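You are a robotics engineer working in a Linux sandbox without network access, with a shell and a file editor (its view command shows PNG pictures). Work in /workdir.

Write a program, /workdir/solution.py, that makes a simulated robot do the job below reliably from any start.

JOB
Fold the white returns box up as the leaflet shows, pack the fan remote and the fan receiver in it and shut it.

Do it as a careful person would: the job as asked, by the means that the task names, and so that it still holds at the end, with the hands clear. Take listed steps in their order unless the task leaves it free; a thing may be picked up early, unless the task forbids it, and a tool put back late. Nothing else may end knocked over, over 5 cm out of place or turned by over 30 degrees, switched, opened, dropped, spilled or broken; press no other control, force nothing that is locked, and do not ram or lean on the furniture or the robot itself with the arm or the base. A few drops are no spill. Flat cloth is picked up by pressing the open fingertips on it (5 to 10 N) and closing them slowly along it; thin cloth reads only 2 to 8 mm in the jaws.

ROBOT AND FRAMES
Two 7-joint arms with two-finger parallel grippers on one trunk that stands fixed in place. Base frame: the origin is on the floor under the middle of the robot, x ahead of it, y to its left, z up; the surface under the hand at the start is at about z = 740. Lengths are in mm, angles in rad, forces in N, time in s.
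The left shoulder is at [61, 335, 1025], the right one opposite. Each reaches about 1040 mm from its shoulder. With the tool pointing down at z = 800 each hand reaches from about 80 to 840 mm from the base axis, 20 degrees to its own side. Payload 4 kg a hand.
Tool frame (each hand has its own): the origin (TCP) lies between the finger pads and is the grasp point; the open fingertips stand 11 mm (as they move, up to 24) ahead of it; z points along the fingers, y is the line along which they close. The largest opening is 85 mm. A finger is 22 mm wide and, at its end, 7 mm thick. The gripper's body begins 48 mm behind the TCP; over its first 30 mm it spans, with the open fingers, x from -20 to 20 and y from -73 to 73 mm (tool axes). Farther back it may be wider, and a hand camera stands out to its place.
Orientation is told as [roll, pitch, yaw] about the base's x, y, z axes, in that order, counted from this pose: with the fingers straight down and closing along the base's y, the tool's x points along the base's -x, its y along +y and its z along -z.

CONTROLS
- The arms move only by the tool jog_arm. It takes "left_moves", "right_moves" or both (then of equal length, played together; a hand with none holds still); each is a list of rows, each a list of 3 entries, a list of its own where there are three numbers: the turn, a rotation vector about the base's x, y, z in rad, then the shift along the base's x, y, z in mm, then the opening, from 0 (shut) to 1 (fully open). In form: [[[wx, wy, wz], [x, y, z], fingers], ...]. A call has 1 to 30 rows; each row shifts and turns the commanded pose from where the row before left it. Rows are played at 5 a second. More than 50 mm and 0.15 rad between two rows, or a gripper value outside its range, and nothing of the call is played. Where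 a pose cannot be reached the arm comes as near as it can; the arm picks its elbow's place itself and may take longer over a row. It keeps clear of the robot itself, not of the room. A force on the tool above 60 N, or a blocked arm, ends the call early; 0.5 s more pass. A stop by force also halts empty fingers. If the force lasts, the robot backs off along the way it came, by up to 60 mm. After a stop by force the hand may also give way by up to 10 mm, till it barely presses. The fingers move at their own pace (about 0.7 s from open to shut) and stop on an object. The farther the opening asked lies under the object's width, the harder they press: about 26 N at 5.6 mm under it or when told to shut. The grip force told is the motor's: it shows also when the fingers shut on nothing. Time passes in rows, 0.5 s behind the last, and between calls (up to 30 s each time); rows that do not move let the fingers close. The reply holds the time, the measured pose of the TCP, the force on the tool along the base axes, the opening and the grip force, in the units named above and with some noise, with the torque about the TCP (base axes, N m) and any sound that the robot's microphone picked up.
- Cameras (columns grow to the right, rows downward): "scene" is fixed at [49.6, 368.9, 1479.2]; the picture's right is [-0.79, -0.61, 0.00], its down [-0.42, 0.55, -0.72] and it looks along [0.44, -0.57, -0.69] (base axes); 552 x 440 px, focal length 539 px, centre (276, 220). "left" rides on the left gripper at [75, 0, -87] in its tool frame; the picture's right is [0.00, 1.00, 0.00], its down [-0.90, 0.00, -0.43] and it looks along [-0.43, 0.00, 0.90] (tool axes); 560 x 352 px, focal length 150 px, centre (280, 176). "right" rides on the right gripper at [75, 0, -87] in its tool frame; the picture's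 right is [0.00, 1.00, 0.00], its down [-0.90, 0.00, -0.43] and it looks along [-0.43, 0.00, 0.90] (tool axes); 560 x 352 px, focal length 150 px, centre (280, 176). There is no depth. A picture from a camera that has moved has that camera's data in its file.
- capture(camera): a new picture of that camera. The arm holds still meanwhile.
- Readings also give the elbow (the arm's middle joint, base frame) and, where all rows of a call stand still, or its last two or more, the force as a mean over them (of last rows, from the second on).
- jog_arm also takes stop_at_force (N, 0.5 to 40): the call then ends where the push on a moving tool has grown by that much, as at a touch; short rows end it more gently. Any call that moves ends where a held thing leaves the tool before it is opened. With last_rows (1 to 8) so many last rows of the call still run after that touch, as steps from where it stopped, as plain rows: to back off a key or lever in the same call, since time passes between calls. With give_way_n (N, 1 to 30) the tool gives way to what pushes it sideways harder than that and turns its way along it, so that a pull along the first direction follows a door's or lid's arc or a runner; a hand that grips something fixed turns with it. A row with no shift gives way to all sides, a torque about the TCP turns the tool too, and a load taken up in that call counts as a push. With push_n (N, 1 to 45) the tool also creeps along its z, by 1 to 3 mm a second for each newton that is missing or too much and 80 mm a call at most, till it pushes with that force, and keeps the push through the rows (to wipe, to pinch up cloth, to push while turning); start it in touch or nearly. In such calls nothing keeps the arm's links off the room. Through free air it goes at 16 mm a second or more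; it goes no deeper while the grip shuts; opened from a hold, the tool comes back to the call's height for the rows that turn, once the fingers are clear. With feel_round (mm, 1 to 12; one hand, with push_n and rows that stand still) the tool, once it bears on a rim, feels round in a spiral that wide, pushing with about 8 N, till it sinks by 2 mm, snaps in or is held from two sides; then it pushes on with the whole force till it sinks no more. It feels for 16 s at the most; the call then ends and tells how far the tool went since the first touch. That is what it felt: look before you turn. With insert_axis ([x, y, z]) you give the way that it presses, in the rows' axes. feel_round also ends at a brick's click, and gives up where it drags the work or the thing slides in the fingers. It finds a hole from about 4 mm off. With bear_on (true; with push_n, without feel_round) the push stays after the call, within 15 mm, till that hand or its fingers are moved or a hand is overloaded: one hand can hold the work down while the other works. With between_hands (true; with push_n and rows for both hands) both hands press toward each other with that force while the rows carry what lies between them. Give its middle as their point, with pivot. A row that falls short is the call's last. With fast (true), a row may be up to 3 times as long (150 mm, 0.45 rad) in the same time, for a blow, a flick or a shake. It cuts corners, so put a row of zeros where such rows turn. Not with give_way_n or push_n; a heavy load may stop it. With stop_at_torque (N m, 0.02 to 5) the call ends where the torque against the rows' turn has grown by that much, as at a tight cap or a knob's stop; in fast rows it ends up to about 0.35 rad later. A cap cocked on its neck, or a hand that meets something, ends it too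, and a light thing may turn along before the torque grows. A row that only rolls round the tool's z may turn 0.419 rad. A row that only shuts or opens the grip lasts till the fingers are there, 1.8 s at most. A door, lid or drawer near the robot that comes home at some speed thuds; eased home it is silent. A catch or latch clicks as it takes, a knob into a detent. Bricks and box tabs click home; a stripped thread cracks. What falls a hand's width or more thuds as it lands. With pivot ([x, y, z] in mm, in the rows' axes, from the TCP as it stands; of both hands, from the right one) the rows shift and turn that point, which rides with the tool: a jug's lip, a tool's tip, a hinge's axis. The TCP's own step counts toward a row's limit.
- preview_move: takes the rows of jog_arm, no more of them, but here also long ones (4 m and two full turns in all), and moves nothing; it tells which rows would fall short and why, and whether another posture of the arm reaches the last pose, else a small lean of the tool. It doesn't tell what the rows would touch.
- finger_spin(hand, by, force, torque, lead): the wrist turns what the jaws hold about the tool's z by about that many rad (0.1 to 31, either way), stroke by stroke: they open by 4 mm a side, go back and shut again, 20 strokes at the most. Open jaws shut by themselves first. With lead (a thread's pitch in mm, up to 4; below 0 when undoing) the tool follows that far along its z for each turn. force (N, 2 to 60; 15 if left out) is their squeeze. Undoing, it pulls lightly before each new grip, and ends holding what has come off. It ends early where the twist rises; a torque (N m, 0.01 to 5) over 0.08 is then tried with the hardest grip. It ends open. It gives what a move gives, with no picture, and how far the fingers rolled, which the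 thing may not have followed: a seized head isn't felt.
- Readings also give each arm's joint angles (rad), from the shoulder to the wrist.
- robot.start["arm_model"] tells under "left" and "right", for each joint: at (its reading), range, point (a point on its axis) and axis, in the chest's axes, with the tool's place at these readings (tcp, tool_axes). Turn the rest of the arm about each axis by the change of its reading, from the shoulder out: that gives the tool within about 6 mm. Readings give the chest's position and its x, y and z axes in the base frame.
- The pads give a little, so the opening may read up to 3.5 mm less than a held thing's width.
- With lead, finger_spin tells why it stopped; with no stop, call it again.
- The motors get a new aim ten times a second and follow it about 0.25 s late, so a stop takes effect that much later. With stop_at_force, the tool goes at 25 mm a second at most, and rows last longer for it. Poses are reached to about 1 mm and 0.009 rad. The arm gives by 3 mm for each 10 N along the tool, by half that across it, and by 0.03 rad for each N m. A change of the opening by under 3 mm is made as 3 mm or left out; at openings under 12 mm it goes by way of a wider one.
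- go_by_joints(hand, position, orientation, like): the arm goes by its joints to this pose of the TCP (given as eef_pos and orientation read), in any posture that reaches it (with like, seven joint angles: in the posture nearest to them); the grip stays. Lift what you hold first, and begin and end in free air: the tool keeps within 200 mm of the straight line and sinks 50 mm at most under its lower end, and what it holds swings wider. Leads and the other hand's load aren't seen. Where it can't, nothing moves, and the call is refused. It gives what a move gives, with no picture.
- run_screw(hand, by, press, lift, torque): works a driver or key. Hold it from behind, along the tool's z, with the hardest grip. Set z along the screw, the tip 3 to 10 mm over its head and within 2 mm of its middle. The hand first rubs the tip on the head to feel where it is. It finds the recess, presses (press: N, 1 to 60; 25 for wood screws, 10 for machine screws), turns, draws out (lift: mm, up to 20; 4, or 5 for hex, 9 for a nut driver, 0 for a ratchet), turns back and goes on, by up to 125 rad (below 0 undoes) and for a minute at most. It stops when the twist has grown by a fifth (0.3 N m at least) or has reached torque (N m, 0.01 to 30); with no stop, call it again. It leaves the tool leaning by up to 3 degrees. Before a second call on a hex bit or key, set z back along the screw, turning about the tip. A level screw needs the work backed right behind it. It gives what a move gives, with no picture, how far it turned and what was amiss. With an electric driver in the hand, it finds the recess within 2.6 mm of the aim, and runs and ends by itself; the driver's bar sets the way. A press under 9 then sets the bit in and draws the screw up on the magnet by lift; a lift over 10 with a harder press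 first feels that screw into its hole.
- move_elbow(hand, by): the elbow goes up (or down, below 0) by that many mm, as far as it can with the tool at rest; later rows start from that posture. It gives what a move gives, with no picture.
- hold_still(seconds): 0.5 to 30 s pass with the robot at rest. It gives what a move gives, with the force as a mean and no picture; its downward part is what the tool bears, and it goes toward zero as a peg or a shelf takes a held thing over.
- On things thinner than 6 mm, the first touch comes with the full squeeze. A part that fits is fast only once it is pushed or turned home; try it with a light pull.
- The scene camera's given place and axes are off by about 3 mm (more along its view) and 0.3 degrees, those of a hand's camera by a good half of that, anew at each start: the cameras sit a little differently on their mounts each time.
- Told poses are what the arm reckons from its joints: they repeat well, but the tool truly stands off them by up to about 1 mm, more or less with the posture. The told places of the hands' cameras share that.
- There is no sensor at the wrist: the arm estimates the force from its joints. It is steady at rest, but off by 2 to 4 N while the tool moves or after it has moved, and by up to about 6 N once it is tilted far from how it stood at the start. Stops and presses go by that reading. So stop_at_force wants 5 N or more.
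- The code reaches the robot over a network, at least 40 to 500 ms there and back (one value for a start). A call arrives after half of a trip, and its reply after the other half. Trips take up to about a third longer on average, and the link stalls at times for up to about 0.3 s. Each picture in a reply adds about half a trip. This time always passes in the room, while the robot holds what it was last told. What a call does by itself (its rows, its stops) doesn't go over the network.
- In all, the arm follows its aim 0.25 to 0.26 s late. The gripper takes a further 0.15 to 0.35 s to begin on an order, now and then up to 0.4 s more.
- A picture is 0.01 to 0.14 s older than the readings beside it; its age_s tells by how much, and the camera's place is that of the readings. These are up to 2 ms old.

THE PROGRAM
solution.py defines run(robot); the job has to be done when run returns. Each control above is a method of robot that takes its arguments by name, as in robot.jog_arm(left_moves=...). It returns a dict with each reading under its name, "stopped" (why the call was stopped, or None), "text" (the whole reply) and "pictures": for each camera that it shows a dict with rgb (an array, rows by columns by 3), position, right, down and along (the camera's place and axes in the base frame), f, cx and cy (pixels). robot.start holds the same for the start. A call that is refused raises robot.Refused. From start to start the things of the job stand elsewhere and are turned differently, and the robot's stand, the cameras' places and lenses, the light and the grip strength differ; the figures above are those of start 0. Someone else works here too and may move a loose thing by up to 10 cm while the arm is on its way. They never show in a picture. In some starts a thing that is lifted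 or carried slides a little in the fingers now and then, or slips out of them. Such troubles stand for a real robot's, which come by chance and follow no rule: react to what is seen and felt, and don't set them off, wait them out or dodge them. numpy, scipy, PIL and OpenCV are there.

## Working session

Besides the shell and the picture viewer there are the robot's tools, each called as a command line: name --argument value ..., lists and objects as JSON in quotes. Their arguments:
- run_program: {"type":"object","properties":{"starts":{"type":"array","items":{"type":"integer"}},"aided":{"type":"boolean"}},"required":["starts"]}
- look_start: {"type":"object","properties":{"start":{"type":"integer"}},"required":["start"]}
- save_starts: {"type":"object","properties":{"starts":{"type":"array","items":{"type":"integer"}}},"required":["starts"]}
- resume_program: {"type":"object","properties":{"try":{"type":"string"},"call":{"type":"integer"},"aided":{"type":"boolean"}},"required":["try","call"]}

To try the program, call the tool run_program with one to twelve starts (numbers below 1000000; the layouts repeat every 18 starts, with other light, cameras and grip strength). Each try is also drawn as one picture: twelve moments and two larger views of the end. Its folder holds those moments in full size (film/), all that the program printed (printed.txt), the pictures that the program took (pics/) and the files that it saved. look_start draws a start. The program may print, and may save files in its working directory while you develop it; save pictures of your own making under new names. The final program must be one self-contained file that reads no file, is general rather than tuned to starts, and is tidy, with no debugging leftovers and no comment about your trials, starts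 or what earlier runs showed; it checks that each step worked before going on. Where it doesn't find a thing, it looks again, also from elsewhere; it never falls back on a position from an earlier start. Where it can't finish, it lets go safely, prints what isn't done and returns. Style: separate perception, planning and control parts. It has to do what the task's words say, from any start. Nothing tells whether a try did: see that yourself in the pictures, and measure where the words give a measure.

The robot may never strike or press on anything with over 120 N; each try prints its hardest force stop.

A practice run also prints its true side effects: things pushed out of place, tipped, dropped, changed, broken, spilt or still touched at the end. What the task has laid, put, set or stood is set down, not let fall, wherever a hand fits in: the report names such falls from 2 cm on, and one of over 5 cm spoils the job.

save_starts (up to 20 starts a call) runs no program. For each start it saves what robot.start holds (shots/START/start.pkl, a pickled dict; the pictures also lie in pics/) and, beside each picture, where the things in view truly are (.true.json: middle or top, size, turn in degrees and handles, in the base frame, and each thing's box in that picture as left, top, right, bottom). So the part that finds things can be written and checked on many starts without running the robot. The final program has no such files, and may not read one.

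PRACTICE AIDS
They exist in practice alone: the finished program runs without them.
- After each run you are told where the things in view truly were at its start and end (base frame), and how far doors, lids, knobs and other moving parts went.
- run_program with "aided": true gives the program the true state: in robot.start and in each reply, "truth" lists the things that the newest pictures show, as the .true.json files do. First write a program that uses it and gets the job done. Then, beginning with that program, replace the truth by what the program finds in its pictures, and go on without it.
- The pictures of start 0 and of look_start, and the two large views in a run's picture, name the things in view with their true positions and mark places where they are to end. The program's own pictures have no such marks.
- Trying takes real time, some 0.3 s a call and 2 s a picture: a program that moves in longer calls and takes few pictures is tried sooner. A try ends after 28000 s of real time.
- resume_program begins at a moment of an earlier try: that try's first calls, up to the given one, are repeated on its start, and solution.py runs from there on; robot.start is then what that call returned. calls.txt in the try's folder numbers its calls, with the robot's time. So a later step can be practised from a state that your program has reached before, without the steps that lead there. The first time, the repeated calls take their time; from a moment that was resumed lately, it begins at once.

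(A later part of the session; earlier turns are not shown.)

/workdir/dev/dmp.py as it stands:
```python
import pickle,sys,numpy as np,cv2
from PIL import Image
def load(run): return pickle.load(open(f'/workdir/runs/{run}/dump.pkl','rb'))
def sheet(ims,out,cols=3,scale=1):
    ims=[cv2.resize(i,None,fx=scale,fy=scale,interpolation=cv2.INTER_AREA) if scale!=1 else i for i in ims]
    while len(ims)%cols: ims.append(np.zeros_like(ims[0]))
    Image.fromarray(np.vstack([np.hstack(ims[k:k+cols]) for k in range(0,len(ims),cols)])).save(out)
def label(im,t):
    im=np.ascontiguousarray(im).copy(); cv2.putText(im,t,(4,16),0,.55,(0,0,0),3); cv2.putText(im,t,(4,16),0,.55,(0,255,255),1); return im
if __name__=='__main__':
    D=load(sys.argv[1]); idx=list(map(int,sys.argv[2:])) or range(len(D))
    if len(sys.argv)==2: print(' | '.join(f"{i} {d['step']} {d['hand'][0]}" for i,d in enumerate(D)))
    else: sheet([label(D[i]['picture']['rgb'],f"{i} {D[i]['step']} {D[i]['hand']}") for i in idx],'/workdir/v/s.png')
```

```bash
cd /workdir && cat src/a_base.py src/b_see.py
```

```text
"""Folds up the white returns box, packs the fan remote and the fan receiver, and shuts the box.

The file has five parts: geometry, perception, planning, control, and the job that joins them.
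Lengths are in mm, angles in degrees, forces in N, speeds in mm/s.
"""
import re
from contextlib import suppress
from dataclasses import dataclass, field, replace

import cv2
import numpy as np
from scipy.spatial.transform import Rotation


# ======================================================================================
# Geometry: the robot, the box and the things to pack
# ======================================================================================

def vec(*values):
    return np.array(values, float)


def unit(vector):
    return np.asarray(vector, float) / np.linalg.norm(vector)


def cos(degrees):
    return np.cos(np.radians(degrees))


def sin(degrees):
    return np.sin(np.radians(degrees))


def turn(axis, degrees):
    """The matrix of a turn about a unit axis."""
    return cv2.Rodrigues(np.radians(degrees) * np.asarray(axis, float))[0]


def wrap(degrees, period=360):
    return (degrees + period / 2) % period - period / 2


def cuboid(xs, ys, zs):
    return np.array([(x, y, z) for x in xs for y in ys for z in zs], float)


UP = vec(0, 0, 1)
BENCH = 740.0
HANDS = ("left", "right")
OTHER = {"left": "right", "right": "left"}
SHOULDER = {"left": vec(60, 335, 1025), "right": vec(60, -335, 1025)}
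WRIST_BEHIND_TCP = 310.0
FULL_OPENING = 85.0
FINGER_HALF_WIDTH = 11.0
TRAVEL_SPEED = 200.0


@dataclass(frozen=True)
class Pose:
    """A pose of the TCP, with the opening of the jaws and the speed on the way there."""
    position: np.ndarray
    axes: np.ndarray
    opening: float
    speed: float = TRAVEL_SPEED

    def moved(self, shift, speed=TRAVEL_SPEED):
        return replace(self, position=self.position + shift, speed=speed)

    def opened(self, opening):
        return replace(self, opening=opening)

    @property
    def wrist(self):
        return self.position - WRIST_BEHIND_TCP * self.axes[:, 2]

    @property
    def tip(self):
        return self.position + fingertip_lead(self.opening) * self.axes[:, 2]


def fingertip_lead(opening):
    """How far the fingertips stand ahead of the TCP; they swing on links of 57.5 mm."""
    return np.sqrt(57.5 ** 2 - (opening / 2 - 5.7) ** 2) - 33


def pose_in(reading, hand):
    """The pose of a hand as a reply of the robot tells it."""
    axes = Rotation.from_euler("xyz", reading[f"{hand}_orientation"]).as_matrix() @ np.diag([-1.0, 1.0, -1.0])
    return Pose(vec(*reading[f"{hand}_eef_pos"]), axes, min(reading[f"{hand}_width"], FULL_OPENING))


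@dataclass(frozen=True)
class Frame:
    """A place on the bench. For the box, u runs across it and v from the front wall to the lid."""
    x: float
    y: float
    yaw: float

    @property
    def axes(self):
        return turn(UP, self.yaw)

    def point(self, local):
        return vec(self.x, self.y, BENCH) + np.asarray(local, float) @ self.axes.T

    def local(self, point):
        return (np.asarray(point, float) - vec(self.x, self.y, BENCH)) @ self.axes

    def moved(self, shift):
        return Frame(self.x + shift[0], self.y + shift[1], self.yaw)

    def at(self, u, v):
        return self.moved(self.axes @ (u, v, 0))

    def distance(self, other):
        return np.hypot(self.x - other.x, self.y - other.y)

    def pose(self, place, back, camera, opening=0.0, contact=(0, 0), speed=TRAVEL_SPEED):
        """The pose that brings a point of the fingertips to a place in this frame.

        back points from the fingers to the wrist, camera to the side that carries the camera,
        and contact is the point's offset from the middle of the fingertips along tool x and y.
        """
        z = -unit(back)
        x = unit(np.asarray(camera, float) - z * (z @ camera))
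        axes = self.axes @ np.column_stack([x, np.cross(z, x), z])
        return Pose(self.point(place) - axes @ vec(*contact, fingertip_lead(opening)), axes, opening, speed)


def leaning(direction, degrees):
    """The upward direction, leant toward a level one."""
    return np.asarray(direction, float) * sin(degrees) + UP * cos(degrees)


ROOM = Frame(0, 0, 0)

# The box is worked on with its lid to the robot's right, so u points at the robot.
AHEAD = vec(-1, 0, 0)
OWN_SIDE = {"left": vec(0, -1, 0), "right": vec(0, 1, 0)}
FLANKS = {"far": -1, "near": 1}
ENDS = {"back": 1, "front": -1}

HALF_CARD = 1.5
HALF_WIDTH, HALF_DEPTH, WALL = 86.5, 76.5, 53.3
EAR_CREASE = 73.2
WALL_TOP = 6.7
INNER_WALL = 52.5
LID_HALF_WIDTH, LID_DEPTH = 82.0, 143.2
TUCK = 44.2
TABS = 2
FRONT_TOP = -HALF_DEPTH - WALL
LID_CREASE = HALF_DEPTH + WALL
FLAP_CREASE = LID_CREASE + LID_DEPTH


@dataclass(frozen=True)
class Panel:
    """A panel of the flat blank; it folds up about the line through crease, square to outward."""
    parent: str
    crease: tuple
    outward: tuple
    outline: list

    def borders(self):
        """The start, the end and the outward normal of each stretch of the outline."""
        starts = np.array(self.outline, float)
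        ends = np.roll(starts, -1, axis=0)
        normals = (ends - starts)[:, ::-1] * (1, -1) / np.linalg.norm(ends - starts, axis=1)[:, None]
        return starts, ends, normals * np.sign((starts[0] - starts.mean(0)) @ normals[0])


def band(start, end, half_width, end_half_width=None):
    end_half_width = end_half_width or half_width
    return [(-half_width, start), (half_width, start), (end_half_width, end), (-end_half_width, end)]


def blank_panels():
    inner = FRONT_TOP - WALL_TOP
    panels = {
        "base": Panel("", (0, 0), (0, 1), band(-HALF_DEPTH, HALF_DEPTH, HALF_WIDTH)),
        "front wall": Panel("base", (0, -HALF_DEPTH), (0, -1), band(-HALF_DEPTH, FRONT_TOP, HALF_WIDTH)),
        "wall top": Panel("front wall", (0, FRONT_TOP), (0, -1), band(FRONT_TOP, inner, HALF_WIDTH)),
        "inner wall": Panel("wall top", (0, inner), (0, -1), band(inner, inner - INNER_WALL, 83)),
        "back wall": Panel("base", (0, HALF_DEPTH), (0, 1), band(HALF_DEPTH, LID_CREASE, HALF_WIDTH)),
        "lid": Panel("back wall", (0, LID_CREASE), (0, 1), band(LID_CREASE, FLAP_CREASE, LID_HALF_WIDTH)),
        "flap": Panel("lid", (0, FLAP_CREASE), (0, 1), band(FLAP_CREASE, FLAP_CREASE + TUCK, 76, 66)),
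    }
    rim = HALF_WIDTH + WALL
    side = [(HALF_WIDTH, -EAR_CREASE), (rim, -EAR_CREASE), (rim, EAR_CREASE), (HALF_WIDTH, EAR_CREASE)]
    ear = [(88.3, EAR_CREASE), (138.5, EAR_CREASE), (138.5, 118), (130.5, 132), (88.3, 132)]
    wing = [(82, 133), (95, 140), (113, 160), (126, 181), (126, 245), (82, 264)]
    for flank, su in FLANKS.items():
        panels[f"{flank} side"] = Panel("base", (su * HALF_WIDTH, 0), (su, 0), [(su * u, v) for u, v in side])
        panels[f"{flank} wing"] = Panel("lid", (su * LID_HALF_WIDTH, 0), (su, 0), [(su * u, v) for u, v in wing])
        for end, sv in ENDS.items():
            panels[f"{flank} {end} ear"] = Panel(f"{flank} side", (0, sv * EAR_CREASE), (0, sv),
                                                 [(su * u, sv * v) for u, v in ear])
    return panels


PANELS = blank_panels()


@dataclass(frozen=True)
class Box:
    """Where the box is and how far each crease is folded.

    While the lid is pressed on the bench (lid_down), the back wall's crease tips the tray instead.
    """
    frame: Frame
    angles: dict = field(default_factory=lambda: dict.fromkeys(PANELS, 0.0))
    lid_down: bool = False

    @property
    def lid_rise(self):
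        """By how much the lid stands open."""
        return 180 - self.angles["back wall"] - self.angles["lid"]

    def folded(self, angles):
        return replace(self, angles={**self.angles, **angles})

    def placements(self):
        """For each panel, the turn and the shift that take it from the flat blank to the base frame."""
        def fold(outer, name, degrees):
            panel = PANELS[name]
            matrix = turn((panel.outward[1], -panel.outward[0], 0), degrees)
            crease = vec(*panel.crease, HALF_CARD)
            return outer[0] @ matrix, outer[0] @ (crease - matrix @ crease) + outer[1]

        lying = self.frame.axes, self.frame.point((0, 0, 0))
        placed = {"": fold(lying, "back wall", -self.angles["back wall"] if self.lid_down else 0)}
        for name, panel in PANELS.items():
            placed[name] = fold(placed[panel.parent], name, self.angles[name])
        return {name: placed[name] for name in PANELS}

    def outlines(self, z=HALF_CARD):
        """The corners of each panel in the base frame, at a depth z in the card."""
        return [np.array([(u, v, z) for u, v in PANELS[name].outline]) @ matrix.T + shift
                for name, (matrix, shift) in self.placements().items()]

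    def corners(self):
        return np.vstack(self.outlines())


@dataclass(frozen=True)
class Item:
    """A thing to pack, as it lies. Its place is a frame whose first axis runs along its length.

    marks are the pale patches on its top: their middle along its length, half their length and half
    their width. berths are its places in the box: u, v, and the u at which the jaws fit in there.
    """
    name: str
    colour: str
    length: float
    width: float
    height: float
    marks: tuple
    berths: tuple
    place: Frame = ROOM

    @property
    def stands_on_side(self):
        return self.height > self.width

    def at(self, place):
        return replace(self, place=place)

    def tumbled(self):
        """The item as it lies face down, and as it stands on its side."""
        return replace(self, marks=()), replace(self, marks=(), width=self.height, height=self.width)

    def corners(self):
        return self.place.point(cuboid((-0.5, 0.5), (-0.5, 0.5), (0, 1)) * (self.length, self.width, self.height))

    def mark_corners(self):
        return [self.place.point(cuboid((middle - along, middle + along), (-across, across), (self.height,)))
                for middle, along, across in self.marks]

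    def covered_points(self):
        grid = cuboid(np.linspace(-0.5, 0.5, 13), np.linspace(-0.5, 0.5, 5), (0,))
        return self.place.point(grid * (self.length, self.width, 0))


BUTTONS = tuple((middle, 6.7, 15) for middle in range(-42, 31, 18))
RECEIVER = Item("fan receiver", "blue", 94, 50, 18, marks=((0, 32.5, 20),), berths=((23, 40, 2),))
REMOTE = Item("fan remote", "black", 118, 45, 17, marks=(*BUTTONS, (49, 3, 10)), berths=((-10, -14, -44), (2, 42, 2)))
ITEMS = (RECEIVER, REMOTE)


class StepFailed(Exception):
    """A step went wrong and may be tried again."""


class GaveUp(Exception):
    """A step went wrong too often."""


# ======================================================================================
# Perception
# ======================================================================================

MAP_CORNER, MAP_SIZE = (140, -820), (780, 1300)
ITEM_AREA = cuboid((230, 850), (-450, 440), (0,))
TUMBLE_AREA = cuboid((-110, 110), (-290, HALF_DEPTH), (0,))
FINE = 3
FAIR_MATCH, GOOD_MATCH = 0.36, 0.45


def ramp(values, zero, one):
    return np.clip((values - zero) / (one - zero), 0, 1)


def disc(diameter):
    return cv2.getStructuringElement(cv2.MORPH_ELLIPSE, (diameter, diameter))


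def fill(canvas, points, value):
    """Fills the convex hull of some points, given in pixels."""
    cv2.fillConvexPoly(canvas, cv2.convexHull(np.int32(np.round(points * 16))), value, shift=4)


def hand_parts(opening):
    """Convex bodies that hold a gripper, its camera and the arm behind them, in tool axes."""
    fingers = [np.vstack([cuboid((-13, 13), side * (opening / 2 + vec(-2, 10)), (fingertip_lead(opening) + 2, -15)),
                          cuboid((-22, 22), side * vec(8, 50 + 0.3 * opening), (-48,))]) for side in (-1, 1)]
    palm = np.vstack([cuboid((-23, 23), (-70, 70), (-45,)), cuboid((-34, 34), (-70, 70), (-66, -80))])
    body = [palm, cuboid((20, 104), (-26, 26), (-62, -112))]
    return fingers + body + [cuboid((-50, 50), (-50, 50), (-z, -z - 40)) for z in range(80, 340, 40)]


@dataclass(frozen=True)
class Calibration:
    """How far a camera sits off its told place, in its own axes, and how warm card and wood look to it."""
    mount_error: tuple = (0, 0, 0)
    white: float = 0.0
    wood: float = 1.0


class View:
    """A picture of a hand's camera, with maps from 0 to 1 of what each pixel looks like."""

    def __init__(self, picture, reading, calibration):
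        self.axes = np.column_stack([picture["right"], picture["down"], picture["along"]])
        self.position = vec(*picture["position"]) + self.axes @ calibration.mount_error
        self.focal, self.centre = picture["f"], vec(picture["cx"], picture["cy"]) - 0.5
        rgb = np.float32(picture["rgb"])
        self.seen = self.clear_of_robot(rgb.shape[:2], reading)

        light = rgb.mean(axis=2)
        warmth = (rgb[..., 0] - rgb[..., 2]) / (light + 60)
        self.warmth = (warmth - calibration.white) / (calibration.wood - calibration.white)
        self.brightness = light / np.median(light[self.seen > 0])
        thin_lines = 1 - light / (cv2.morphologyEx(light, cv2.MORPH_CLOSE, disc(7)) + 1)
        beside_pale = light / (cv2.dilate(light, disc(11)) + 1)

        self.not_wood = ramp(self.warmth, 0.72, 0.22)
        self.card = self.not_wood * ramp(thin_lines, 0.5, 0.12) * ramp(self.brightness, 0.2, 0.35)
        self.blue = ramp(self.warmth, -0.15, -0.6)
        self.black = self.not_wood * ramp(beside_pale, 0.8, 0.45) * ramp(self.warmth, -0.9, -0.55)

    def clear_of_robot(self, shape, reading):
        seen = np.ones(shape, np.float32)
        for hand in HANDS:
            pose = pose_in(reading, hand)
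            for part in hand_parts(pose.opening):
                corners = pose.position + part @ pose.axes.T
                if ((corners - self.position) @ self.axes[:, 2]).min() > 15:
                    fill(seen, self.project(corners), 0)
        seen[round(0.7 * shape[0]):] = 0
        return seen

    def project(self, points):
        local = (points - self.position) @ self.axes
        return np.clip(self.focal * local[..., :2] / np.maximum(local[..., 2:], 1), -2000, 2000) + self.centre

    def from_above(self, image, height, step):
        """A map of the picture laid out on a level plane; rows run along x and columns along y."""
        x, y = np.meshgrid(*(np.arange(0, size, step) + corner for corner, size in zip(MAP_CORNER, MAP_SIZE)),
                           indexing="ij")
        pixels = np.float32(self.project(np.dstack([x, y, np.full(x.shape, BENCH + height)])))
        return cv2.remap(np.float32(image), pixels, None, cv2.INTER_LINEAR)


def bench_map(views, surface, height, step):
    """From above: 1 where the views show this surface, -1 where not, 0 where they can't tell."""
    votes = sum(view.from_above((2 * getattr(view, surface) - 1) * view.seen, height, step) for view in views)
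    return votes / np.maximum(sum(view.from_above(view.seen, height, step) for view in views), 1)


def nearest_view(views, place):
    return min(views, key=lambda view: np.linalg.norm(view.position - place.point((0, 0, 0))))


def map_pixels(points, step):
    return (points[:, :2] - MAP_CORNER)[:, ::-1] / step


def stencil(shapes, yaw, step, radius):
    """Shapes that lie round the origin, turned and drawn from above."""
    canvas = np.zeros((2 * radius + 1,) * 2, np.float32)
    for shape in shapes:
        fill(canvas, (shape @ turn(UP, yaw).T)[:, 1::-1] / step + radius, 1)
    return canvas


def contrast(votes, inner, outer):
    """For each place of two stencils on a map: by how much the map is higher under the first, up to 1."""
    return cv2.filter2D(votes, -1, inner / inner.sum() - outer / outer.sum(), borderType=cv2.BORDER_CONSTANT) / 2


def outline_contrast(votes, inside):
    return contrast(votes, inside - cv2.erode(inside, disc(5)), cv2.dilate(inside, disc(9)) - inside)


def search(scores_at, yaws, step, allowed=None):
    """The frame with the highest score over all places and yaws."""
    _, (column, row), yaw = max((*cv2.minMaxLoc(scores_at(yaw), allowed)[1::2], yaw) for yaw in yaws)
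    return Frame(MAP_CORNER[0] + row * step, MAP_CORNER[1] + column * step, yaw)


class Comparison:
    """Compares drawings of a model with a map of a view, by their edges, in a window round some points."""

    def __init__(self, view, image, points, margin, backdrop=0):
        pixels = view.project(points)
        size = np.array(image.shape[::-1])
        self.corner = np.clip(pixels.min(0) - margin, 0, size - 8).astype(int)
        end = np.clip(pixels.max(0) + margin, self.corner + 8, size).astype(int)
        window = np.s_[self.corner[1]:end[1], self.corner[0]:end[0]]
        self.view, self.image, self.seen = view, np.float32(image[window]), view.seen[window]
        self.backdrop = backdrop

    def drawing(self, shapes):
        """The picture of convex shapes, each given with its value and painted over the earlier ones."""
        canvas = np.full(np.multiply(self.image.shape, FINE), 255 * self.backdrop, np.uint8)
        for corners, value in shapes:
            fill(canvas, (self.view.project(corners) - self.corner + 0.5) * FINE - 0.5, 255 * value)
        return cv2.resize(canvas, self.image.shape[::-1], interpolation=cv2.INTER_AREA) / np.float32(255)

    def edges(self, image, blur):
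        image = cv2.GaussianBlur(image * self.seen, (0, 0), blur)
        return ((image - cv2.GaussianBlur(image, (0, 0), 2 * blur)) * self.seen).ravel()

    def misfit(self, shapes, blur):
        return self.edges(self.drawing(shapes) - self.image, blur)

    def cost(self, shapes):
        return np.square(self.misfit(shapes, 1.5)).sum()

    def match(self, shapes):
        """The share of the drawing's edges that the picture bears out, away from the robot's outline."""
        clear = cv2.erode(self.seen, disc(9)).ravel()
        expected = self.edges(self.drawing(shapes), 1.2) * clear
        return expected @ self.edges(self.image, 1.2) / (expected @ expected + 1)


def settle(misfit, values, steps, blurs):
    """Adjusts values till the misfit is least, from coarse to fine; steps are worth about a pixel each."""
    values = np.array(values, float)
    for blur in blurs:
        residual = misfit(values, blur)
        for _ in range(5):
            slopes = np.array([misfit(values + step / 2, blur) - misfit(values - step / 2, blur)
                               for step in np.diag(steps)])
            change = -np.linalg.solve(slopes @ slopes.T + 0.02 / blur ** 3 * np.eye(len(steps)), slopes @ residual)
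            change *= min(1, 2 * blur / (np.abs(change).max() + 1e-6))
            strides = [(misfit(values + gain * change * steps, blur), gain) for gain in (1, 2.2)]
            better, gain = min(strides, key=lambda stride: stride[0] @ stride[0])
            if better @ better >= residual @ residual:
                break
            values, residual = values + gain * change * steps, better
            if gain * np.abs(change).max() < 0.1 * blur:
                break
    return values


def measure_mount_error(pictures, reading, hand):
    """How far a camera sits off its told place, in its own axes, from how it sees its open fingers.

    The reading goes with the last picture. The other pictures only add a brighter background.
    """
    view, pose = View(pictures[-1], reading, Calibration()), pose_in(reading, hand)
    view.seen[:], told = 1, view.position
    pads = [cuboid((-11.7, 10.3), side * vec(42.5, 50), (9.4, -30)) for side in (-1, 1)]
    backs = [cuboid((-8.2, 6.8), side * vec(42.5, 55.5), (2.4, -30)) for side in (-1, 1)]
    fingers = [(pose.position + part @ pose.axes.T, 0) for part in pads + backs]
    light = np.max([picture["rgb"].mean(axis=2) for picture in pictures], axis=0)
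    tips = pose.position + cuboid((-11, 11), (-52, 52), (9,)) @ pose.axes.T
    comparison = Comparison(view, light, tips, 9, backdrop=1)
    comparison.image = ramp(comparison.image, 0, np.percentile(comparison.image, 70))

    def misfit(error, blur):
        view.position = told + view.axes @ error
        return comparison.misfit(fingers, blur)

    error = settle(misfit, (0, 0, 0), (0.8, 0.8, 1.5), (3, 2, 1, 1))
    view.position = told + view.axes @ error
    return error if comparison.match(fingers) > FAIR_MATCH else None


def calibrate(pictures, reading, hand):
    """A camera's calibration, or None. The last picture shows the whole bench, which is mostly bare."""
    view = View(pictures[-1], reading, Calibration())
    warmth = view.warmth[(view.seen > 0) & (view.brightness > 0.5)]
    wood = np.percentile(warmth, 70)
    white = np.median(np.append(warmth[warmth < wood - 0.2], wood - 0.33))
    error = measure_mount_error(pictures, reading, hand)
    return None if error is None else Calibration(tuple(error), float(white), float(wood))


# ---------------------------------------------------------------- the box

BORDERS = {name: panel.borders() for name, panel in PANELS.items()}


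def lie_on_panel(name, points):
    starts, _, normals = BORDERS[name]
    return (points[:, :2] @ normals.T < (starts * normals).sum(axis=1)).all(axis=1)


def cut_edges(name):
    """The corners and the normals of short pieces of a panel's brown cut edges, in the flat blank."""
    pieces, directions = [], []
    for start, end, normal in zip(*BORDERS[name]):
        stations = np.linspace(start, end, int(np.linalg.norm(end - start) // 18) + 2)
        for ends in zip(stations, stations[1:]):
            beyond = np.mean(ends, axis=0)[None] + 0.8 * normal
            if not any(lie_on_panel(other, beyond)[0] for other in PANELS):
                pieces.append([(*point, z) for point in ends for z in (0, 2 * HALF_CARD)])
                directions.append((*normal, 0))
    return np.reshape(pieces, (-1, 4, 3)), np.reshape(directions, (-1, 3))


CUT_EDGES = {name: cut_edges(name) for name in PANELS}


def box_shapes(box, eye):
    """What a camera at eye sees of the box: white panels, and the cut edges that face it unhidden."""
    placed = box.placements()
    pieces = np.vstack([CUT_EDGES[name][0] @ matrix.T + shift for name, (matrix, shift) in placed.items()])
    normals = np.vstack([CUT_EDGES[name][1] @ matrix.T for name, (matrix, _) in placed.items()])
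    sights = pieces.mean(axis=1) - eye
    visible = (sights * normals).sum(axis=1) < 0
    for name, (matrix, shift) in placed.items():
        origin, rays = (eye - shift) @ matrix, sights @ matrix
        way = (HALF_CARD - origin[2]) / (rays[:, 2] + 1e-9)
        visible &= ~((0 < way) & (way < 0.9999) & lie_on_panel(name, origin + way[:, None] * rays))
    slabs = map(np.vstack, zip(box.outlines(0), box.outlines(2 * HALF_CARD)))
    return [(slab, 1) for slab in slabs] + [(piece, 0) for piece in pieces[visible]]


def fit_box(view, guesses, creases):
    """The box that best explains a view, with how well it matches.

    The fit starts from each guess. It adjusts the box's place and the named creases.
    """
    comparison = Comparison(view, view.card, np.vstack([box.corners() for box in guesses]), 45)

    def cost(box):
        return comparison.cost(box_shapes(box, view.position))

    def refined(box, names, blurs):
        def changed(values):
            return replace(box, frame=Frame(*values[:3])).folded(dict(zip(names, values[3:])))

        return changed(settle(lambda values, blur: comparison.misfit(box_shapes(changed(values), view.position), blur),
                              [box.frame.x, box.frame.y, box.frame.yaw, *(box.angles[name] for name in names)],
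                              [2, 2, 0.7] + [2.5] * len(names), blurs))

    starts = [*guesses, *(refined(guess, [], (5, 2.5)) for guess in guesses)]
    box = min((refined(start, creases, (2.5, 1.5)) for start in starts), key=cost)
    for name in creases:
        rival = min((box.folded({name: angle}) for angle in range(0, 121, 6)), key=cost)
        box = min(box, rival, key=cost)
    box = refined(box, creases, (1.5, 1))
    return box, comparison.match(box_shapes(box, view.position))


def search_box(views, shape):
    """A box that is folded like shape, at the place on the whole bench where it fits best."""
    step = 5
    votes, outlines = bench_map(views, "card", HALF_CARD, step), replace(shape, frame=ROOM).outlines()
    frame = search(lambda yaw: outline_contrast(votes, stencil(outlines, yaw, step, 72)), range(0, 360, 5), step)
    return replace(shape, frame=frame)


def find_blank(views):
    """The flat blank, or None."""
    rough = search_box(views, Box(ROOM))
    box, match = fit_box(nearest_view(views, rough.frame.at(0, 60)), [rough], [])
    return box if match > FAIR_MATCH else None


def find_box(view, guesses, creases):
    """The box with the named creases measured, or None. Where no guess fits well, it is searched for."""
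    box, match = fit_box(view, guesses, creases)
    if match < GOOD_MATCH:
        frame = search_box([view], guesses[0]).frame
        box, match = fit_box(view, [box, *(replace(guess, frame=frame) for guess in guesses)], creases)
    return box if match > FAIR_MATCH else None


# ---------------------------------------------------------------- the items and other things

def search_item(views, kind, area):
    """The place within an area where an item's colour, its pale marks and its outline fit best."""
    step = 2
    colour, not_wood = (bench_map(views, surface, kind.height, step) for surface in (kind.colour, "not_wood"))
    allowed = np.zeros(colour.shape, np.uint8)
    fill(allowed, map_pixels(area, step), 1)

    def scores(yaw):
        body, marks = (stencil(shapes, yaw, step, 38) for shapes in ([kind.corners()], kind.mark_corners()))
        if not kind.marks:
            return outline_contrast(colour, body)
        rim = cv2.erode(body, disc(3)) * (1 - marks)
        return contrast(colour, rim, marks) + 0.4 * outline_contrast(not_wood, body)

    return search(scores, range(0, 360, 5), step, allowed)


def fit_item(views, kind, area):
    """An item as it is seen, with how well it matches. Its marks repeat, so shifted places compete."""
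    rough = search_item(views, kind, area)
    view = nearest_view(views, rough)
    comparison = Comparison(view, getattr(view, kind.colour), kind.at(rough).corners(), 40)

    def shapes(place):
        item = kind.at(place)
        return [(item.corners(), 1)] + [(mark, 0) for mark in item.mark_corners()]

    def refined(place):
        return Frame(*settle(lambda values, blur: comparison.misfit(shapes(Frame(*values)), blur),
                             [place.x, place.y, place.yaw], [1.5, 1.5, 2], (1.5, 1)))

    place = refined(rough)
    rivals = [replace(place.at(shift, 0), yaw=place.yaw + flip) for shift in range(-24, 25, 6) for flip in (0, 180)]
    place = refined(min(rivals, key=lambda rival: comparison.cost(shapes(rival))))
    return kind.at(place), comparison.match(shapes(place))


def find_item(views, kind, fell_by=None):
    """The item as it lies, or None. One that fell by the box, whose frame is given, may have tumbled."""
    item, match = fit_item(views, kind, ITEM_AREA)
    if fell_by and match < GOOD_MATCH:
        rivals = [fit_item(views, posture, fell_by.point(TUMBLE_AREA)) for posture in kind.tumbled()]
        item, match = max([(item, match), *(fit for fit in rivals if fit[1] > GOOD_MATCH)], key=lambda fit: fit[1])
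    return item if match > FAIR_MATCH else None


def shows_contents(view, frame):
    """Whether the receiver's blue is to be seen through the top of the box in this frame."""
    opening = np.zeros_like(view.blue)
    fill(opening, view.project(frame.point(cuboid((-HALF_WIDTH, HALF_WIDTH), (-HALF_DEPTH, HALF_DEPTH), (WALL,)))), 1)
    return (view.blue * view.seen * opening).sum() > 0.005 * opening.sum()


def find_clutter(views, known):
    """Points where the views show no bare bench, apart from the outlines of known things."""
    step = 5
    covered = np.uint8(bench_map(views, "not_wood", 0, step) > 0)
    explained = np.zeros_like(covered)
    for outline in known:
        fill(explained, map_pixels(outline, step), 1)
    covered = cv2.morphologyEx(covered & ~cv2.dilate(explained, disc(9)), cv2.MORPH_OPEN, disc(7))
    return np.insert(np.argwhere(covered) * step + vec(*MAP_CORNER), 2, BENCH, axis=1)
```

```bash
cd /workdir && python3 -c "
from PIL import Image
import glob
fs=['runs/054_start128/pics/%s_left.png'%n for n in ('125','137','162','185','210','280')]
ims=[Image.open(f) for f in fs]
W,H=ims[0].size
s=Image.new('RGB',(W*3,H*2))
for i,im in enumerate(ims): s.paste(im,((i%3)*W,(i//3)*H))
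s.save('v/s.png')
"; cat dev/ev.py; cat build.sh; sed -n 130,170p runs/054_start128/calls.txt | cut -c1-200
```

```text
import sys,types,time,pickle,numpy as np,cv2
sys.path.insert(0,'/workdir/dev')
from dmp import *
def mod():
    M=types.ModuleType('m'); sys.modules['m']=M
    exec(compile(''.join(open(f'/workdir/src/{n}.py').read() for n in('a_base','b_see','c_plan')),'sol','exec'),M.__dict__); return M
M=mod()
def true_box(TR,lid_down=False):
    ang={k:(TR[k]['now'] if k in TR and 'now' in TR[k] else 0.) for k in M.PANELS}
    sh=dict(zip(M.PANELS,M.Box(M.ROOM,ang,lid_down).outlines())); P=[];Q=[]; last=max(x['t'] for x in TR.values())
    for k,x in TR.items():
        if x['t']==last and k in('front wall','back wall','lid','flap','far side','near side','inner wall','wall top','box'):
            P.append(sh['base' if k=='box' else k].mean(0)[:2]); Q.append(x['centre'][:2])
    if len(P)<3: return None
    P=np.array(P);Q=np.array(Q,float); p=P-P.mean(0); q=Q-Q.mean(0)
    yaw=np.degrees(np.arctan2((p[:,0]*q[:,1]-p[:,1]*q[:,0]).sum(),(p*q).sum()))%360
    o=Q.mean(0)-M.turn(M.UP,yaw)[:2,:2]@P.mean(0)
    return M.Box(M.Frame(o[0],o[1],yaw),ang,lid_down)
def view(d): return M.View(d['picture'],d['reading'],d['calib'])
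_load=load
def load(run):
    D=_load(run); n=int(run.split('start')[1])
    for h in M.HANDS:
        E=[d for d in D if d['hand']==h]; c=[d['cal'] for d in E if d.get('cal')]
        if c: e=M.Calibration(*c[0])
        elif E:
            st=pickle.load(open(f"/workdir/shots/{n}/start.pkl",'rb')) if n<18 else {'pictures':{h:E[0]['picture']}}
            e=M.calibrate([st['pictures'][h],E[0]['picture']],E[0]['reading'],h)
        for d in E: d['calib']=e
    return D
def short(k): return ''.join(w[0] for w in k.split()).upper() if k not in('lid','flap','front wall') else {'front wall':'FRONT'}.get(k,k.upper())
def overlay(d,v,box):
    c=M.Comparison(v,v.card,v.position+v.axes[:,2]*np.array([[100.],[101]]),999)
    r=c.drawing(M.box_shapes(box,v.position))
    im=np.dstack([v.card,r,r])*255*(0.35+0.65*v.seen[...,None])
    return np.uint8(im)[:250]
#!/bin/bash
# build.sh dev [run call [extra.py]] | final
cd /workdir
S="src/a_base.py src/b_see.py src/c_plan.py src/d_ctrl.py src/e_job.py"
case $1 in
 dev) if [ -n "$2" ] && [ "$2" != - ]; then R="RESUME_AT=('$2',$3)"; else R="RESUME_AT=None"; fi; cat $S <(echo; echo $R) dev/aid.py $4 > solution.py;;
 final) cat $S > solution.py;;
esac
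python3 -m py_compile solution.py && wc -l solution.py
130 279.8 s capture
131 289.5 s jog_arm
132 292.6 s jog_arm
133 293.6 s jog_arm
134 295.2 s jog_arm
135 296.7 s jog_arm
136 298.0 s jog_arm
137 298.8 s jog_arm
138 300.1 s jog_arm
139 304.7 s hold_still
140 308.0 s jog_arm
141 308.8 s jog_arm
142 311.4 s hold_still
143 312.4 s jog_arm
144 313.2 s jog_arm
145 314.8 s jog_arm
146 316.4 s jog_arm
147 318.4 s jog_arm
148 321.0 s hold_still
149 325.2 s jog_arm
150 327.4 s jog_arm
151 327.6 s capture
152 333.8 s jog_arm
153 336.4 s jog_arm
154 337.4 s jog_arm
155 338.4 s jog_arm
156 339.4 s jog_arm
157 340.8 s jog_arm
158 342.1 s jog_arm
159 343.4 s jog_arm
160 348.0 s hold_still
161 351.7 s jog_arm
162 352.5 s jog_arm
163 355.1 s hold_still
164 356.1 s jog_arm
165 356.9 s jog_arm
166 359.7 s jog_arm
167 360.7 s jog_arm
168 361.5 s jog_arm
169 364.0 s jog_arm
170 366.6 s hold_still
```

View /workdir/v/s.png

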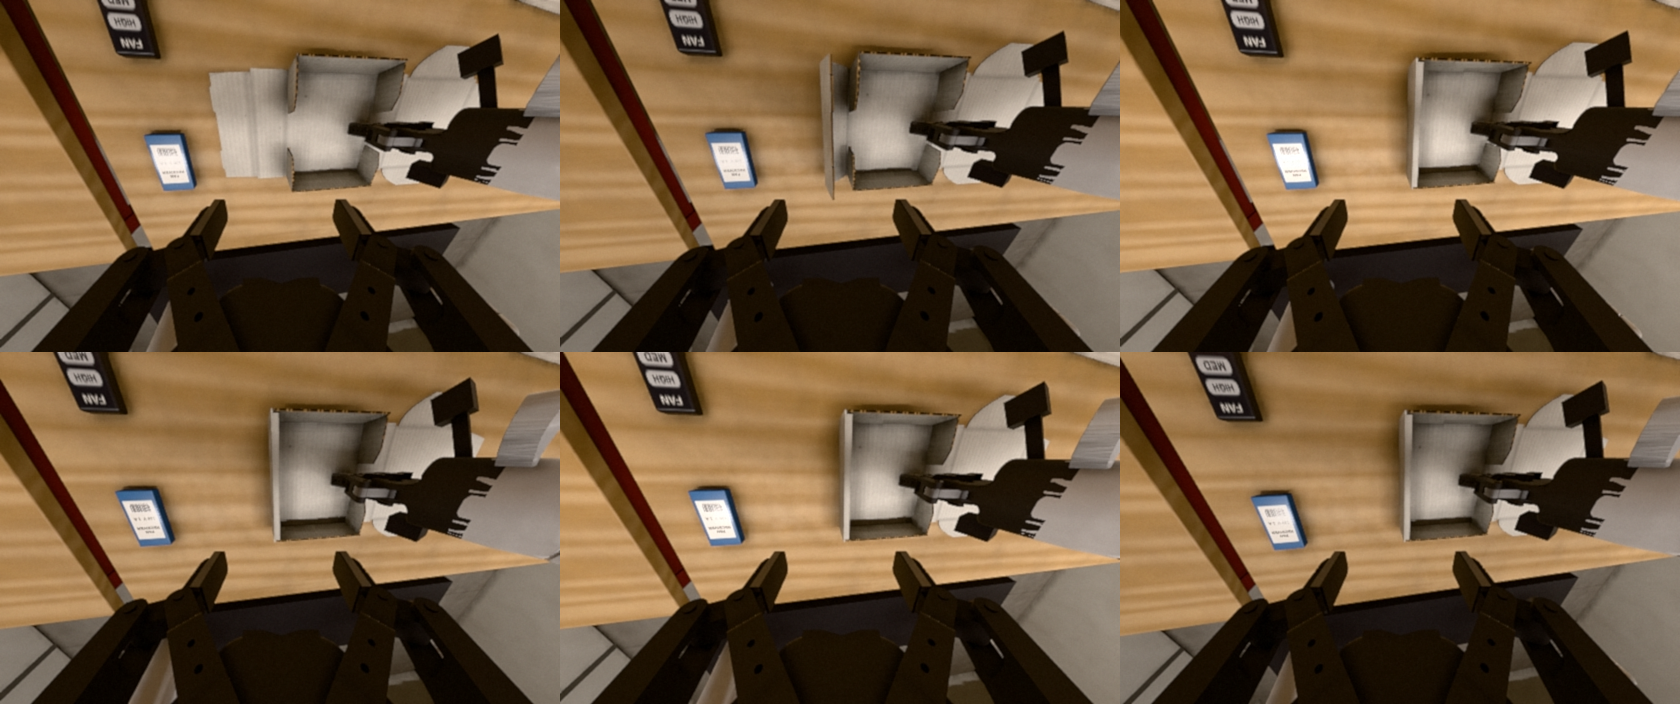

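```bash
cd /workdir && cat src/c_plan.py | head -420
```

```text
# ======================================================================================
# Planning
# ======================================================================================

WORK_X_RANGE = (400, 470)
WORK_Y = 10
LEAFLET_ROOM = 190
SURE_BENCH_X = 355
WRIST_REACH = (262, 715)
SURVEY_SHIFTS = ((0, 0), (90, -70), (-50, 70), (90, 70), (-50, -70))
LOW_CARRY, HIGH_CARRY = 26, 74
BEFORE_BOX = -150


def room_around(frame, half_length, half_width, points):
    """How far points keep from a rectangle round a frame's origin; below zero where one lies in it."""
    along, across, _ = np.abs(frame.local(points)).T
    return np.min(np.maximum(along - half_length, across - half_width), initial=np.inf)


def is_near(frame, goal, distance, angle, period=360):
    return frame.distance(goal) < distance and abs(wrap(frame.yaw - goal.yaw, period)) < angle


# ---------------------------------------------------------------- reach and viewpoints

def reach_margin(hand, pose):
    distance = np.linalg.norm(pose.wrist - SHOULDER[hand])
    return min(distance - WRIST_REACH[0], WRIST_REACH[1] - distance)


def within_reach(hand, pose):
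    """The pose, shifted toward the shoulder or away from it as far as the arm needs."""
    offset = pose.wrist - SHOULDER[hand]
    nearest, farthest = np.sqrt(np.maximum((np.array(WRIST_REACH) + (15, -15)) ** 2 - offset[2] ** 2, 0))
    level = np.linalg.norm(offset[:2])
    return pose.moved(vec(*offset[:2], 0) / level * (np.clip(level, nearest, farthest) - level))


def reaching_lean(hand, point):
    """The way from the fingers to the wrist: upright where the arm can reach so, else leaning."""
    offset = (point - SHOULDER[hand]) * (1, 1, 0)
    distance = np.linalg.norm(offset)
    reachable = np.clip(distance, WRIST_REACH[0] + 35, WRIST_REACH[1] - 45)
    return offset / distance * (reachable - distance) + UP * WRIST_BEHIND_TCP


def survey_poses(attempt):
    """Poses from which the two cameras see the whole bench; each attempt has other ones."""
    dx, dy = SURVEY_SHIFTS[attempt % len(SURVEY_SHIFTS)]
    return {hand: ROOM.pose((410 + dx, y + dy, 250), leaning((-1, 0, 0), 20), (1, 0, 0), FULL_OPENING)
            for hand, y in (("left", 170), ("right", -250))}


def box_viewpoints(hand, frame, v):
    """Poses for a look at the box from over v, the best one first."""
    return [within_reach(hand, frame.pose((u, v, z), leaning(OWN_SIDE[hand], 8), AHEAD, FULL_OPENING))
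            for u, z in ((35, 170), (10, 260), (80, 220))]


def item_viewpoint(place):
    return within_reach("left", ROOM.pose((place.x - 45, place.y, 125), UP, (1, 0, 0), FULL_OPENING))


# ---------------------------------------------------------------- where the box goes

def work_frame(clutter):
    """The place for folding: within reach of both hands, and with room for them before the leaflet."""
    x, y, _ = clutter.T
    leaflet = np.min(x[(x > 500) & (-330 < y) & (y < 200)], initial=np.inf)
    return Frame(float(np.clip(leaflet - LEAFLET_ROOM, *WORK_X_RANGE)), WORK_Y, 180)


def slide_path(start, goal):
    """Places of the box on its way: first it is turned and brought in line, then slid along the bench."""
    middle = (0, 55, 0)
    first, last = start.point(middle), goal.point(middle)
    corner = vec(last[0], first[1] + 0.2 * (last[1] - first[1]), BENCH)
    swing = wrap(goal.yaw - start.yaw)
    stations = [(first + t * (corner - first), start.yaw + t * swing) for t in np.linspace(0, 1, 5)]
    stations += [(corner + t * (last - corner), goal.yaw) for t in (0.5, 1)]
    return [Frame(*(point - turn(UP, yaw) @ middle)[:2], yaw) for point, yaw in stations]


def slide_spots(box, goal):
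    """The u and v at which each hand presses to slide the box: far apart, as the bench and the folds allow.

    The left finger starts short of its spot by as much as it will creep on the card. Once the back
    wall is folded only the floor is pressed, since pressing the lid too would flatten it.
    """
    frame = box.frame
    creep = vec(np.clip(wrap(goal.yaw - frame.yaw), -55, 55), -0.18 * max(0, goal.y - frame.y))
    spots = {"left": vec(0, -172 if box.angles["inner wall"] < 10 else 0) - creep}
    if box.angles["back wall"] < 10:
        spots["right"] = (0, next((v for v in (295, 255, 215) if frame.point((0, v, 0))[0] > SURE_BENCH_X), 160))
    return spots


def slide_tracks(start, goal, spots):
    """The tracks of fingertips that press on the card at these spots and take it to a goal.

    They go somewhat beyond the goal, since the card lags. The one that has less far to go presses less.
    """
    path = slide_path(start, goal)
    points = {hand: np.array([frame.point((*spot, 0)) for frame in path]) for hand, spot in spots.items()}
    steps = {hand: np.linalg.norm(np.diff(track, axis=0), axis=1) + 1 for hand, track in points.items()}
    tracks = {}
    for hand, track in points.items():
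        way, share = track[-1] - track[0], steps[hand] / np.max(list(steps.values()), axis=0)
        track = track + np.outer(np.linspace(0, 1, len(track)), way * (0.1 + 4 / max(np.linalg.norm(way), 8)))
        track[:, 2] += 0.5 - 7.5 * np.append(share, share[-1]) ** 2
        tracks[hand] = [ROOM.pose(ROOM.local(point), reaching_lean(hand, point), (1, 0, 0)) for point in track]
    return tracks


# ---------------------------------------------------------------- where the items go

@dataclass(frozen=True)
class Transfer:
    """A move of an item to a goal, as poses: over its middle, taking it, on the way, and setting it down."""
    item: Item
    goal: Frame
    hover: Pose
    grip: Pose
    way: list
    release: Pose


def plan_transfer(item, stations, along, cramped=False):
    """The move through stations, each a place and a height, with the item held along mm from its middle."""
    def holding(place, height, lean, along):
        facing_ahead = replace(place, yaw=wrap(place.yaw, 180))
        return facing_ahead.pose((along, 0, height + 6 + FINGER_HALF_WIDTH * sin(abs(lean))),
                                 leaning((1, 0, 0), lean), (1, 0, 0), item.width - 8)

    def margin(lean):
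        return min(reach_margin("left", holding(*station, lean, along)) for station in stations)

    leans = (0, -8, 8, -15, 15)
    lean = next((lean for lean in leans if margin(lean) > 0), max(leans, key=margin))
    rise, room = (60, 12) if cramped else (item.height + 4, 24)
    hover = holding(stations[0][0], rise, lean, 0).opened(item.width + room)
    grip, *way, release = (holding(*station, lean, along) for station in stations)
    return Transfer(item, stations[-1][0], hover, grip, way, release)


def is_in_the_way(item, work):
    """Whether the item lies nearer than the flat blank and the fingers at its end reach."""
    return work.local(item.corners())[:, 1].max() > -228


def parking_transfer(item, obstacles, work):
    """The move to the nearest free place to the left of the work place."""
    spots = [Frame(work.x + dx, work.y + dy, 0) for dx in range(-40, 241, 20) for dy in (270, 300)]
    free = [spot for spot in spots if room_around(spot, item.length / 2, item.width / 2, obstacles) > 32]
    if not free:
        raise StepFailed(f"there is no room to put the {item.name} aside")
    place, goal = item.place, min(free, key=item.place.distance)
    return plan_transfer(item, [(place, 0), (place, LOW_CARRY), (goal, LOW_CARRY), (goal, 14), (goal, 0)], 0)


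def is_over_floor(place, frame):
    u, v, _ = frame.local(place.point((0, 0, 0)))
    return abs(u) < HALF_WIDTH and abs(v) < HALF_DEPTH


def lies_inside(item, frame):
    """Whether the item lies flat on the box's floor, clear of where the wings and the flap come down."""
    u, v, _ = frame.local(item.corners()).T
    return not item.stands_on_side and np.abs(u).max() < 79 and -63 < v.min() and v.max() < 76


def crowds_the_box(place, frame):
    """Whether an item lies so close beside the box that the gripper has no room to take it."""
    tray = frame.point(cuboid(np.linspace(-88, 88, 12), np.linspace(-78, 130, 12), (0,)))
    return not is_over_floor(place, frame) and room_around(place, 55, 66, tray) < 0


def free_berth(item, frame, obstacles):
    """The first berth in which the item and the fingers beside it keep clear of obstacles, or None."""
    for u, v, held_at in item.berths:
        if min(room_around(frame.at(u, v), item.length / 2, item.width / 2, obstacles),
               room_around(frame.at(held_at, v), FINGER_HALF_WIDTH, item.width / 2 + 11, obstacles)) > 0.5:
            return u, v, held_at
    return None


def packing_transfer(item, frame, berth):
    """The move into a berth. The item is carried low, and lifted only to get over the front wall."""
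    u, v, held_at = berth
    place, goal, inside = item.place, frame.at(u, v), is_over_floor(item.place, frame)
    own_u, own_v, _ = frame.local(place.point((0, 0, 0)))
    if own_v < BEFORE_BOX:
        beside, before = frame.at(own_u, BEFORE_BOX), frame.at(u, BEFORE_BOX)
        approach = [(place, LOW_CARRY), (beside, LOW_CARRY), (before, LOW_CARRY), (before, HIGH_CARRY)]
    else:
        approach = [(place, HIGH_CARRY)]
    stations = [(place, 2 * HALF_CARD * inside), *approach, (goal, HIGH_CARRY), (goal, 48), (goal, 2 * HALF_CARD)]
    return plan_transfer(item, stations, u - held_at, cramped=inside)
```

```bash
cd /workdir && cat dev/aid.py dev/dmp.py; ./build.sh dev - -
```

```text
# ---- development overlay: logging against the truth (where there is any), picture dump, resume
import pickle, time, builtins, sys as _sys
LOG=open('log.txt','w')
def log(*a): builtins.print(*a,file=LOG,flush=True)
NAMES={'left side':'far side','right side':'near side','left back ear':'far back ear','right back ear':'near back ear','left front ear':'far front ear','right front ear':'near front ear','left lid wing':'far wing','right lid wing':'near wing','lid flap':'flap'}
TR={}; DUMP=[]; OLD={}; CALL=[0]; STEP=['']; RESUME=None; HOOK={}
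def take_truth(rep):
    for x in rep.get('truth') or []:
        n=x['name'].replace('white returns box','').strip() or 'box'; x['t']=CALL[0]; TR[NAMES.get(n,n)]=x
def true_angles(): return {k:(TR[k]['now'] if k in TR and 'now' in TR[k] else 0.) for k in PANELS}
def true_box(lid_down=False):
    if not TR: return None
    ang=true_angles(); sh=dict(zip(PANELS,Box(ROOM,ang,lid_down).outlines())); P=[];Q=[]
    last=max(x['t'] for x in TR.values())
    for k,x in TR.items():
        if x['t']==last and k in('front wall','back wall','lid','flap','far side','near side','inner wall','wall top','box'):
            P.append(sh['base' if k=='box' else k].mean(0)[:2]); Q.append(x['centre'][:2])
    if len(P)<3: return None
    P=np.array(P);Q=np.array(Q,float); p=P-P.mean(0); q=Q-Q.mean(0)
    yaw=np.degrees(np.arctan2((p[:,0]*q[:,1]-p[:,1]*q[:,0]).sum(),(p*q).sum()))%360
    o=Q.mean(0)-turn(UP,yaw)[:2,:2]@P.mean(0)
    return Box(Frame(o[0],o[1],yaw),ang,lid_down)
def true_item(item):
    t=TR.get(item.name); return t and Frame(t['centre'][0],t['centre'][1],t['yaw']+90)
def short(k): return ''.join(w[0] for w in k.split()).upper() if k not in('lid','flap','front wall') else {'front wall':'FRONT'}.get(k,k.upper())
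def f3(v): return '('+' '.join(f'{x:.0f}' for x in v)+')'
def ft(f): return f and (f.x,f.y,f.yaw)
def bt(b): return b and (ft(b.frame),b.angles,b.lid_down)
class Spy:
    def __init__(s,r): s.r=r; s.start=r.start; s.Refused=r.Refused; take_truth(r.start)
    def __getattr__(s,n):
        def call(**k):
            rep=getattr(s.r,n)(**k); CALL[0]+=1; take_truth(rep)
            if rep.get('stopped'): log('   STOP',rep['stopped'][:90])
            for l in rep.get('text','').split('\n'):
                if l.startswith('heard') and n!='jog_arm': log('   ',l)
            return rep
        return call
def changes():
    return ' '.join(f'{short(k)}={a:.0f}' for k,a in true_angles().items() if abs(a-OLD.get(k,0))>0.8 and not OLD.update({k:a}))
_move=Arms.move
def move(s,paths,carrying=False,**k):
    try: _move(s,paths,carrying,**k)
    except StepFailed as e: log('   FAIL',e); raise
    finally:
        f=_sys._getframe(1)
        out=f"   #{CALL[0]} t{s.reading['time']:.0f} {f.f_code.co_name}"
        for h in HANDS:
            m=s.measured(h); e=m.position-s.aim[h].position
            if np.abs(e).max()>2.5 or np.abs(s.force(h)).max()>6: out+=f" {h[0]}:e{f3(e)} F{f3(s.force(h))}"
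        log(out,changes(),*[l for l in s.reading['text'].split('\n') if l.startswith('heard')])
Arms.move=move
_carry=Job.carry_out
def carry_out(s,step,*a):
    def wrapped(attempt,*a):
        STEP[0]=step.__name__+' '+' '.join(getattr(x,'name',x) for x in a); c=s.scene
        log(f"STEP {STEP[0]} try{attempt} #{CALL[0]} t{s.arms.reading['time']:.0f}")
        pickle.dump(dict(step=STEP[0],box=bt(c.box),work=ft(s.work),places={i.name:p and ft(p.place) for i,p in c.items.items()},pinned=s.pinned,aim={h:tuple(vars(p).values()) for h,p in s.arms.aim.items()},
            clicks=s.arms.clicks,mount={h:tuple(vars(x).values()) for h,x in c.calibrations.items() if x},clutter=c.clutter,outcomes=c.outcomes,reading={k:v for k,v in s.arms.reading.items() if k not in('pictures','truth')}),open(f'state_{CALL[0]}.pkl','wb'))
        r=None
        try: r=step(attempt,*a); return r
        except StepFailed as e: r=None; log('  failed:',e); print('  failed:',str(e)[:80]); raise
        except Exception:
            import traceback; log(traceback.format_exc()); raise
        finally:
            log('  ->',r)
            if not r: print('retry',STEP[0],attempt,'#',CALL[0])
    _carry(s,wrapped,*a)
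Job.carry_out=carry_out
_picture=Scene.picture
def picture(s,hand):
    p=_picture(s,hand)
    DUMP.append(dict(step=STEP[0],hand=hand,call=CALL[0],picture=p,reading={k:v for k,v in s.arms.reading.items() if k not in('pictures','truth','text','arm_model')},truth=pickle.loads(pickle.dumps(TR)),
        box=bt(s.box),cal=s.calibrations.get(hand) and tuple(vars(s.calibrations[hand]).values()),outcomes=s.outcomes))
    return p
Scene.picture=picture
_fit_box=fit_box
def fit_box(view,guesses,creases):
    t0=time.time(); b,m=_fit_box(view,guesses,creases); t=true_box(b.lid_down); f=b.frame
    DUMP[-1].update(guesses=[bt(g) for g in guesses],creases=creases,found=bt(b))
    out=f'   [{len(DUMP)-1}] box {f.x:.1f} {f.y:.1f} {f.yaw:.1f} m{m:.2f} '+' '.join(f'{short(k)}={b.angles[k]:.0f}' for k in creases)
    if t: out+=f' | err {f.x-t.frame.x:.1f} {f.y-t.frame.y:.1f} {wrap(f.yaw-t.frame.yaw):.1f} '+' '.join(f'{short(k)}{b.angles[k]-t.angles[k]:+.0f}' for k in PANELS if abs(b.angles[k]-t.angles[k])>3)
    log(out,f'({time.time()-t0:.1f}s)'); return b,m
_fit_item=fit_item
def fit_item(views,item,*a):
    r,m=_fit_item(views,item,*a); t=true_item(item); p=r.place
    out=f'   [{len(DUMP)-1}] item {item.name} w{item.width} marks{len(item.marks)} m{m:.2f} '+f3(ft(p))
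    if t: out+=f' | err {p.x-t.x:.1f} {p.y-t.y:.1f} {wrap(p.yaw-t.yaw,180):.1f}'
    log(out); return r,m
_mme=measure_mount_error
def measure_mount_error(*a):
    e=_mme(*a); log('   mount',a[2],None if e is None else e.round(1)); return e
_wf=work_frame
def work_frame(c):
    w=_wf(c); t=TR.get('box leaflet'); log('   work',w,'leaflet',t and (t['centre'],t['yaw'])); return w
if RESUME_AT:
    _steps=Job.steps
    def steps(s):
        st=pickle.load(open(f'/workdir/runs/{RESUME_AT[0]}/state_{RESUME_AT[1]}.pkl','rb')); c=s.scene; CALL[0]=RESUME_AT[1]
        c.box=Box(Frame(*st['box'][0]),*st['box'][1:]); s.work=Frame(*st['work']); c.items={i:i.at(Frame(*st['places'][i.name])) for i in ITEMS}
        s.pinned=st['pinned']; s.arms.aim={h:Pose(*p) for h,p in st['aim'].items()}; s.arms.clicks=st['clicks']; c.calibrations={h:Calibration(*x) for h,x in st['mount'].items()}; c.clutter=st['clutter']; c.outcomes=st['outcomes']
        all_=_steps(s); names=[x[1].__name__+' '+' '.join(getattr(y,'name',y) for y in x[2:]) for x in all_]
        if 'before' in HOOK: HOOK['before'](s)
        return all_[names.index(st['step']):HOOK.get('end')]
    Job.steps=steps
_sinit=Scene.__init__
def sinit(s,arms):
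    if RESUME_AT: arms.robot.start=dict(arms.robot.start,pictures={'left':None,'right':None})
    _sinit(s,arms)
Scene.__init__=sinit
_init=Arms.__init__
def init(s,robot):
    if RESUME_AT and 'left_eef_pos' not in robot.start:
        robot.start=dict(robot.start,**pickle.load(open(f'/workdir/runs/{RESUME_AT[0]}/state_{RESUME_AT[1]}.pkl','rb'))['reading'])
    _init(s,robot)
Arms.__init__=init
_run=run
def run(robot):
    t0=time.time()
    try: _run(Spy(robot))
    finally:
        pickle.dump(DUMP,open('dump.pkl','wb')); print('real',round(time.time()-t0),'angles',' '.join(f'{short(k)}={a:.0f}' for k,a in true_angles().items() if TR))
import pickle,sys,numpy as np,cv2
from PIL import Image
def load(run): return pickle.load(open(f'/workdir/runs/{run}/dump.pkl','rb'))
def sheet(ims,out,cols=3,scale=1):
    ims=[cv2.resize(i,None,fx=scale,fy=scale,interpolation=cv2.INTER_AREA) if scale!=1 else i for i in ims]
    while len(ims)%cols: ims.append(np.zeros_like(ims[0]))
    Image.fromarray(np.vstack([np.hstack(ims[k:k+cols]) for k in range(0,len(ims),cols)])).save(out)
def label(im,t):
    im=np.ascontiguousarray(im).copy(); cv2.putText(im,t,(4,16),0,.55,(0,0,0),3); cv2.putText(im,t,(4,16),0,.55,(0,255,255),1); return im
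if __name__=='__main__':
    D=load(sys.argv[1]); idx=list(map(int,sys.argv[2:])) or range(len(D))
    if len(sys.argv)==2: print(' | '.join(f"{i} {d['step']} {d['hand'][0]}" for i,d in enumerate(D)))
    else: sheet([label(D[i]['picture']['rgb'],f"{i} {D[i]['step']} {D[i]['hand']}") for i in idx],'/workdir/v/s.png')
1794 solution.py
```

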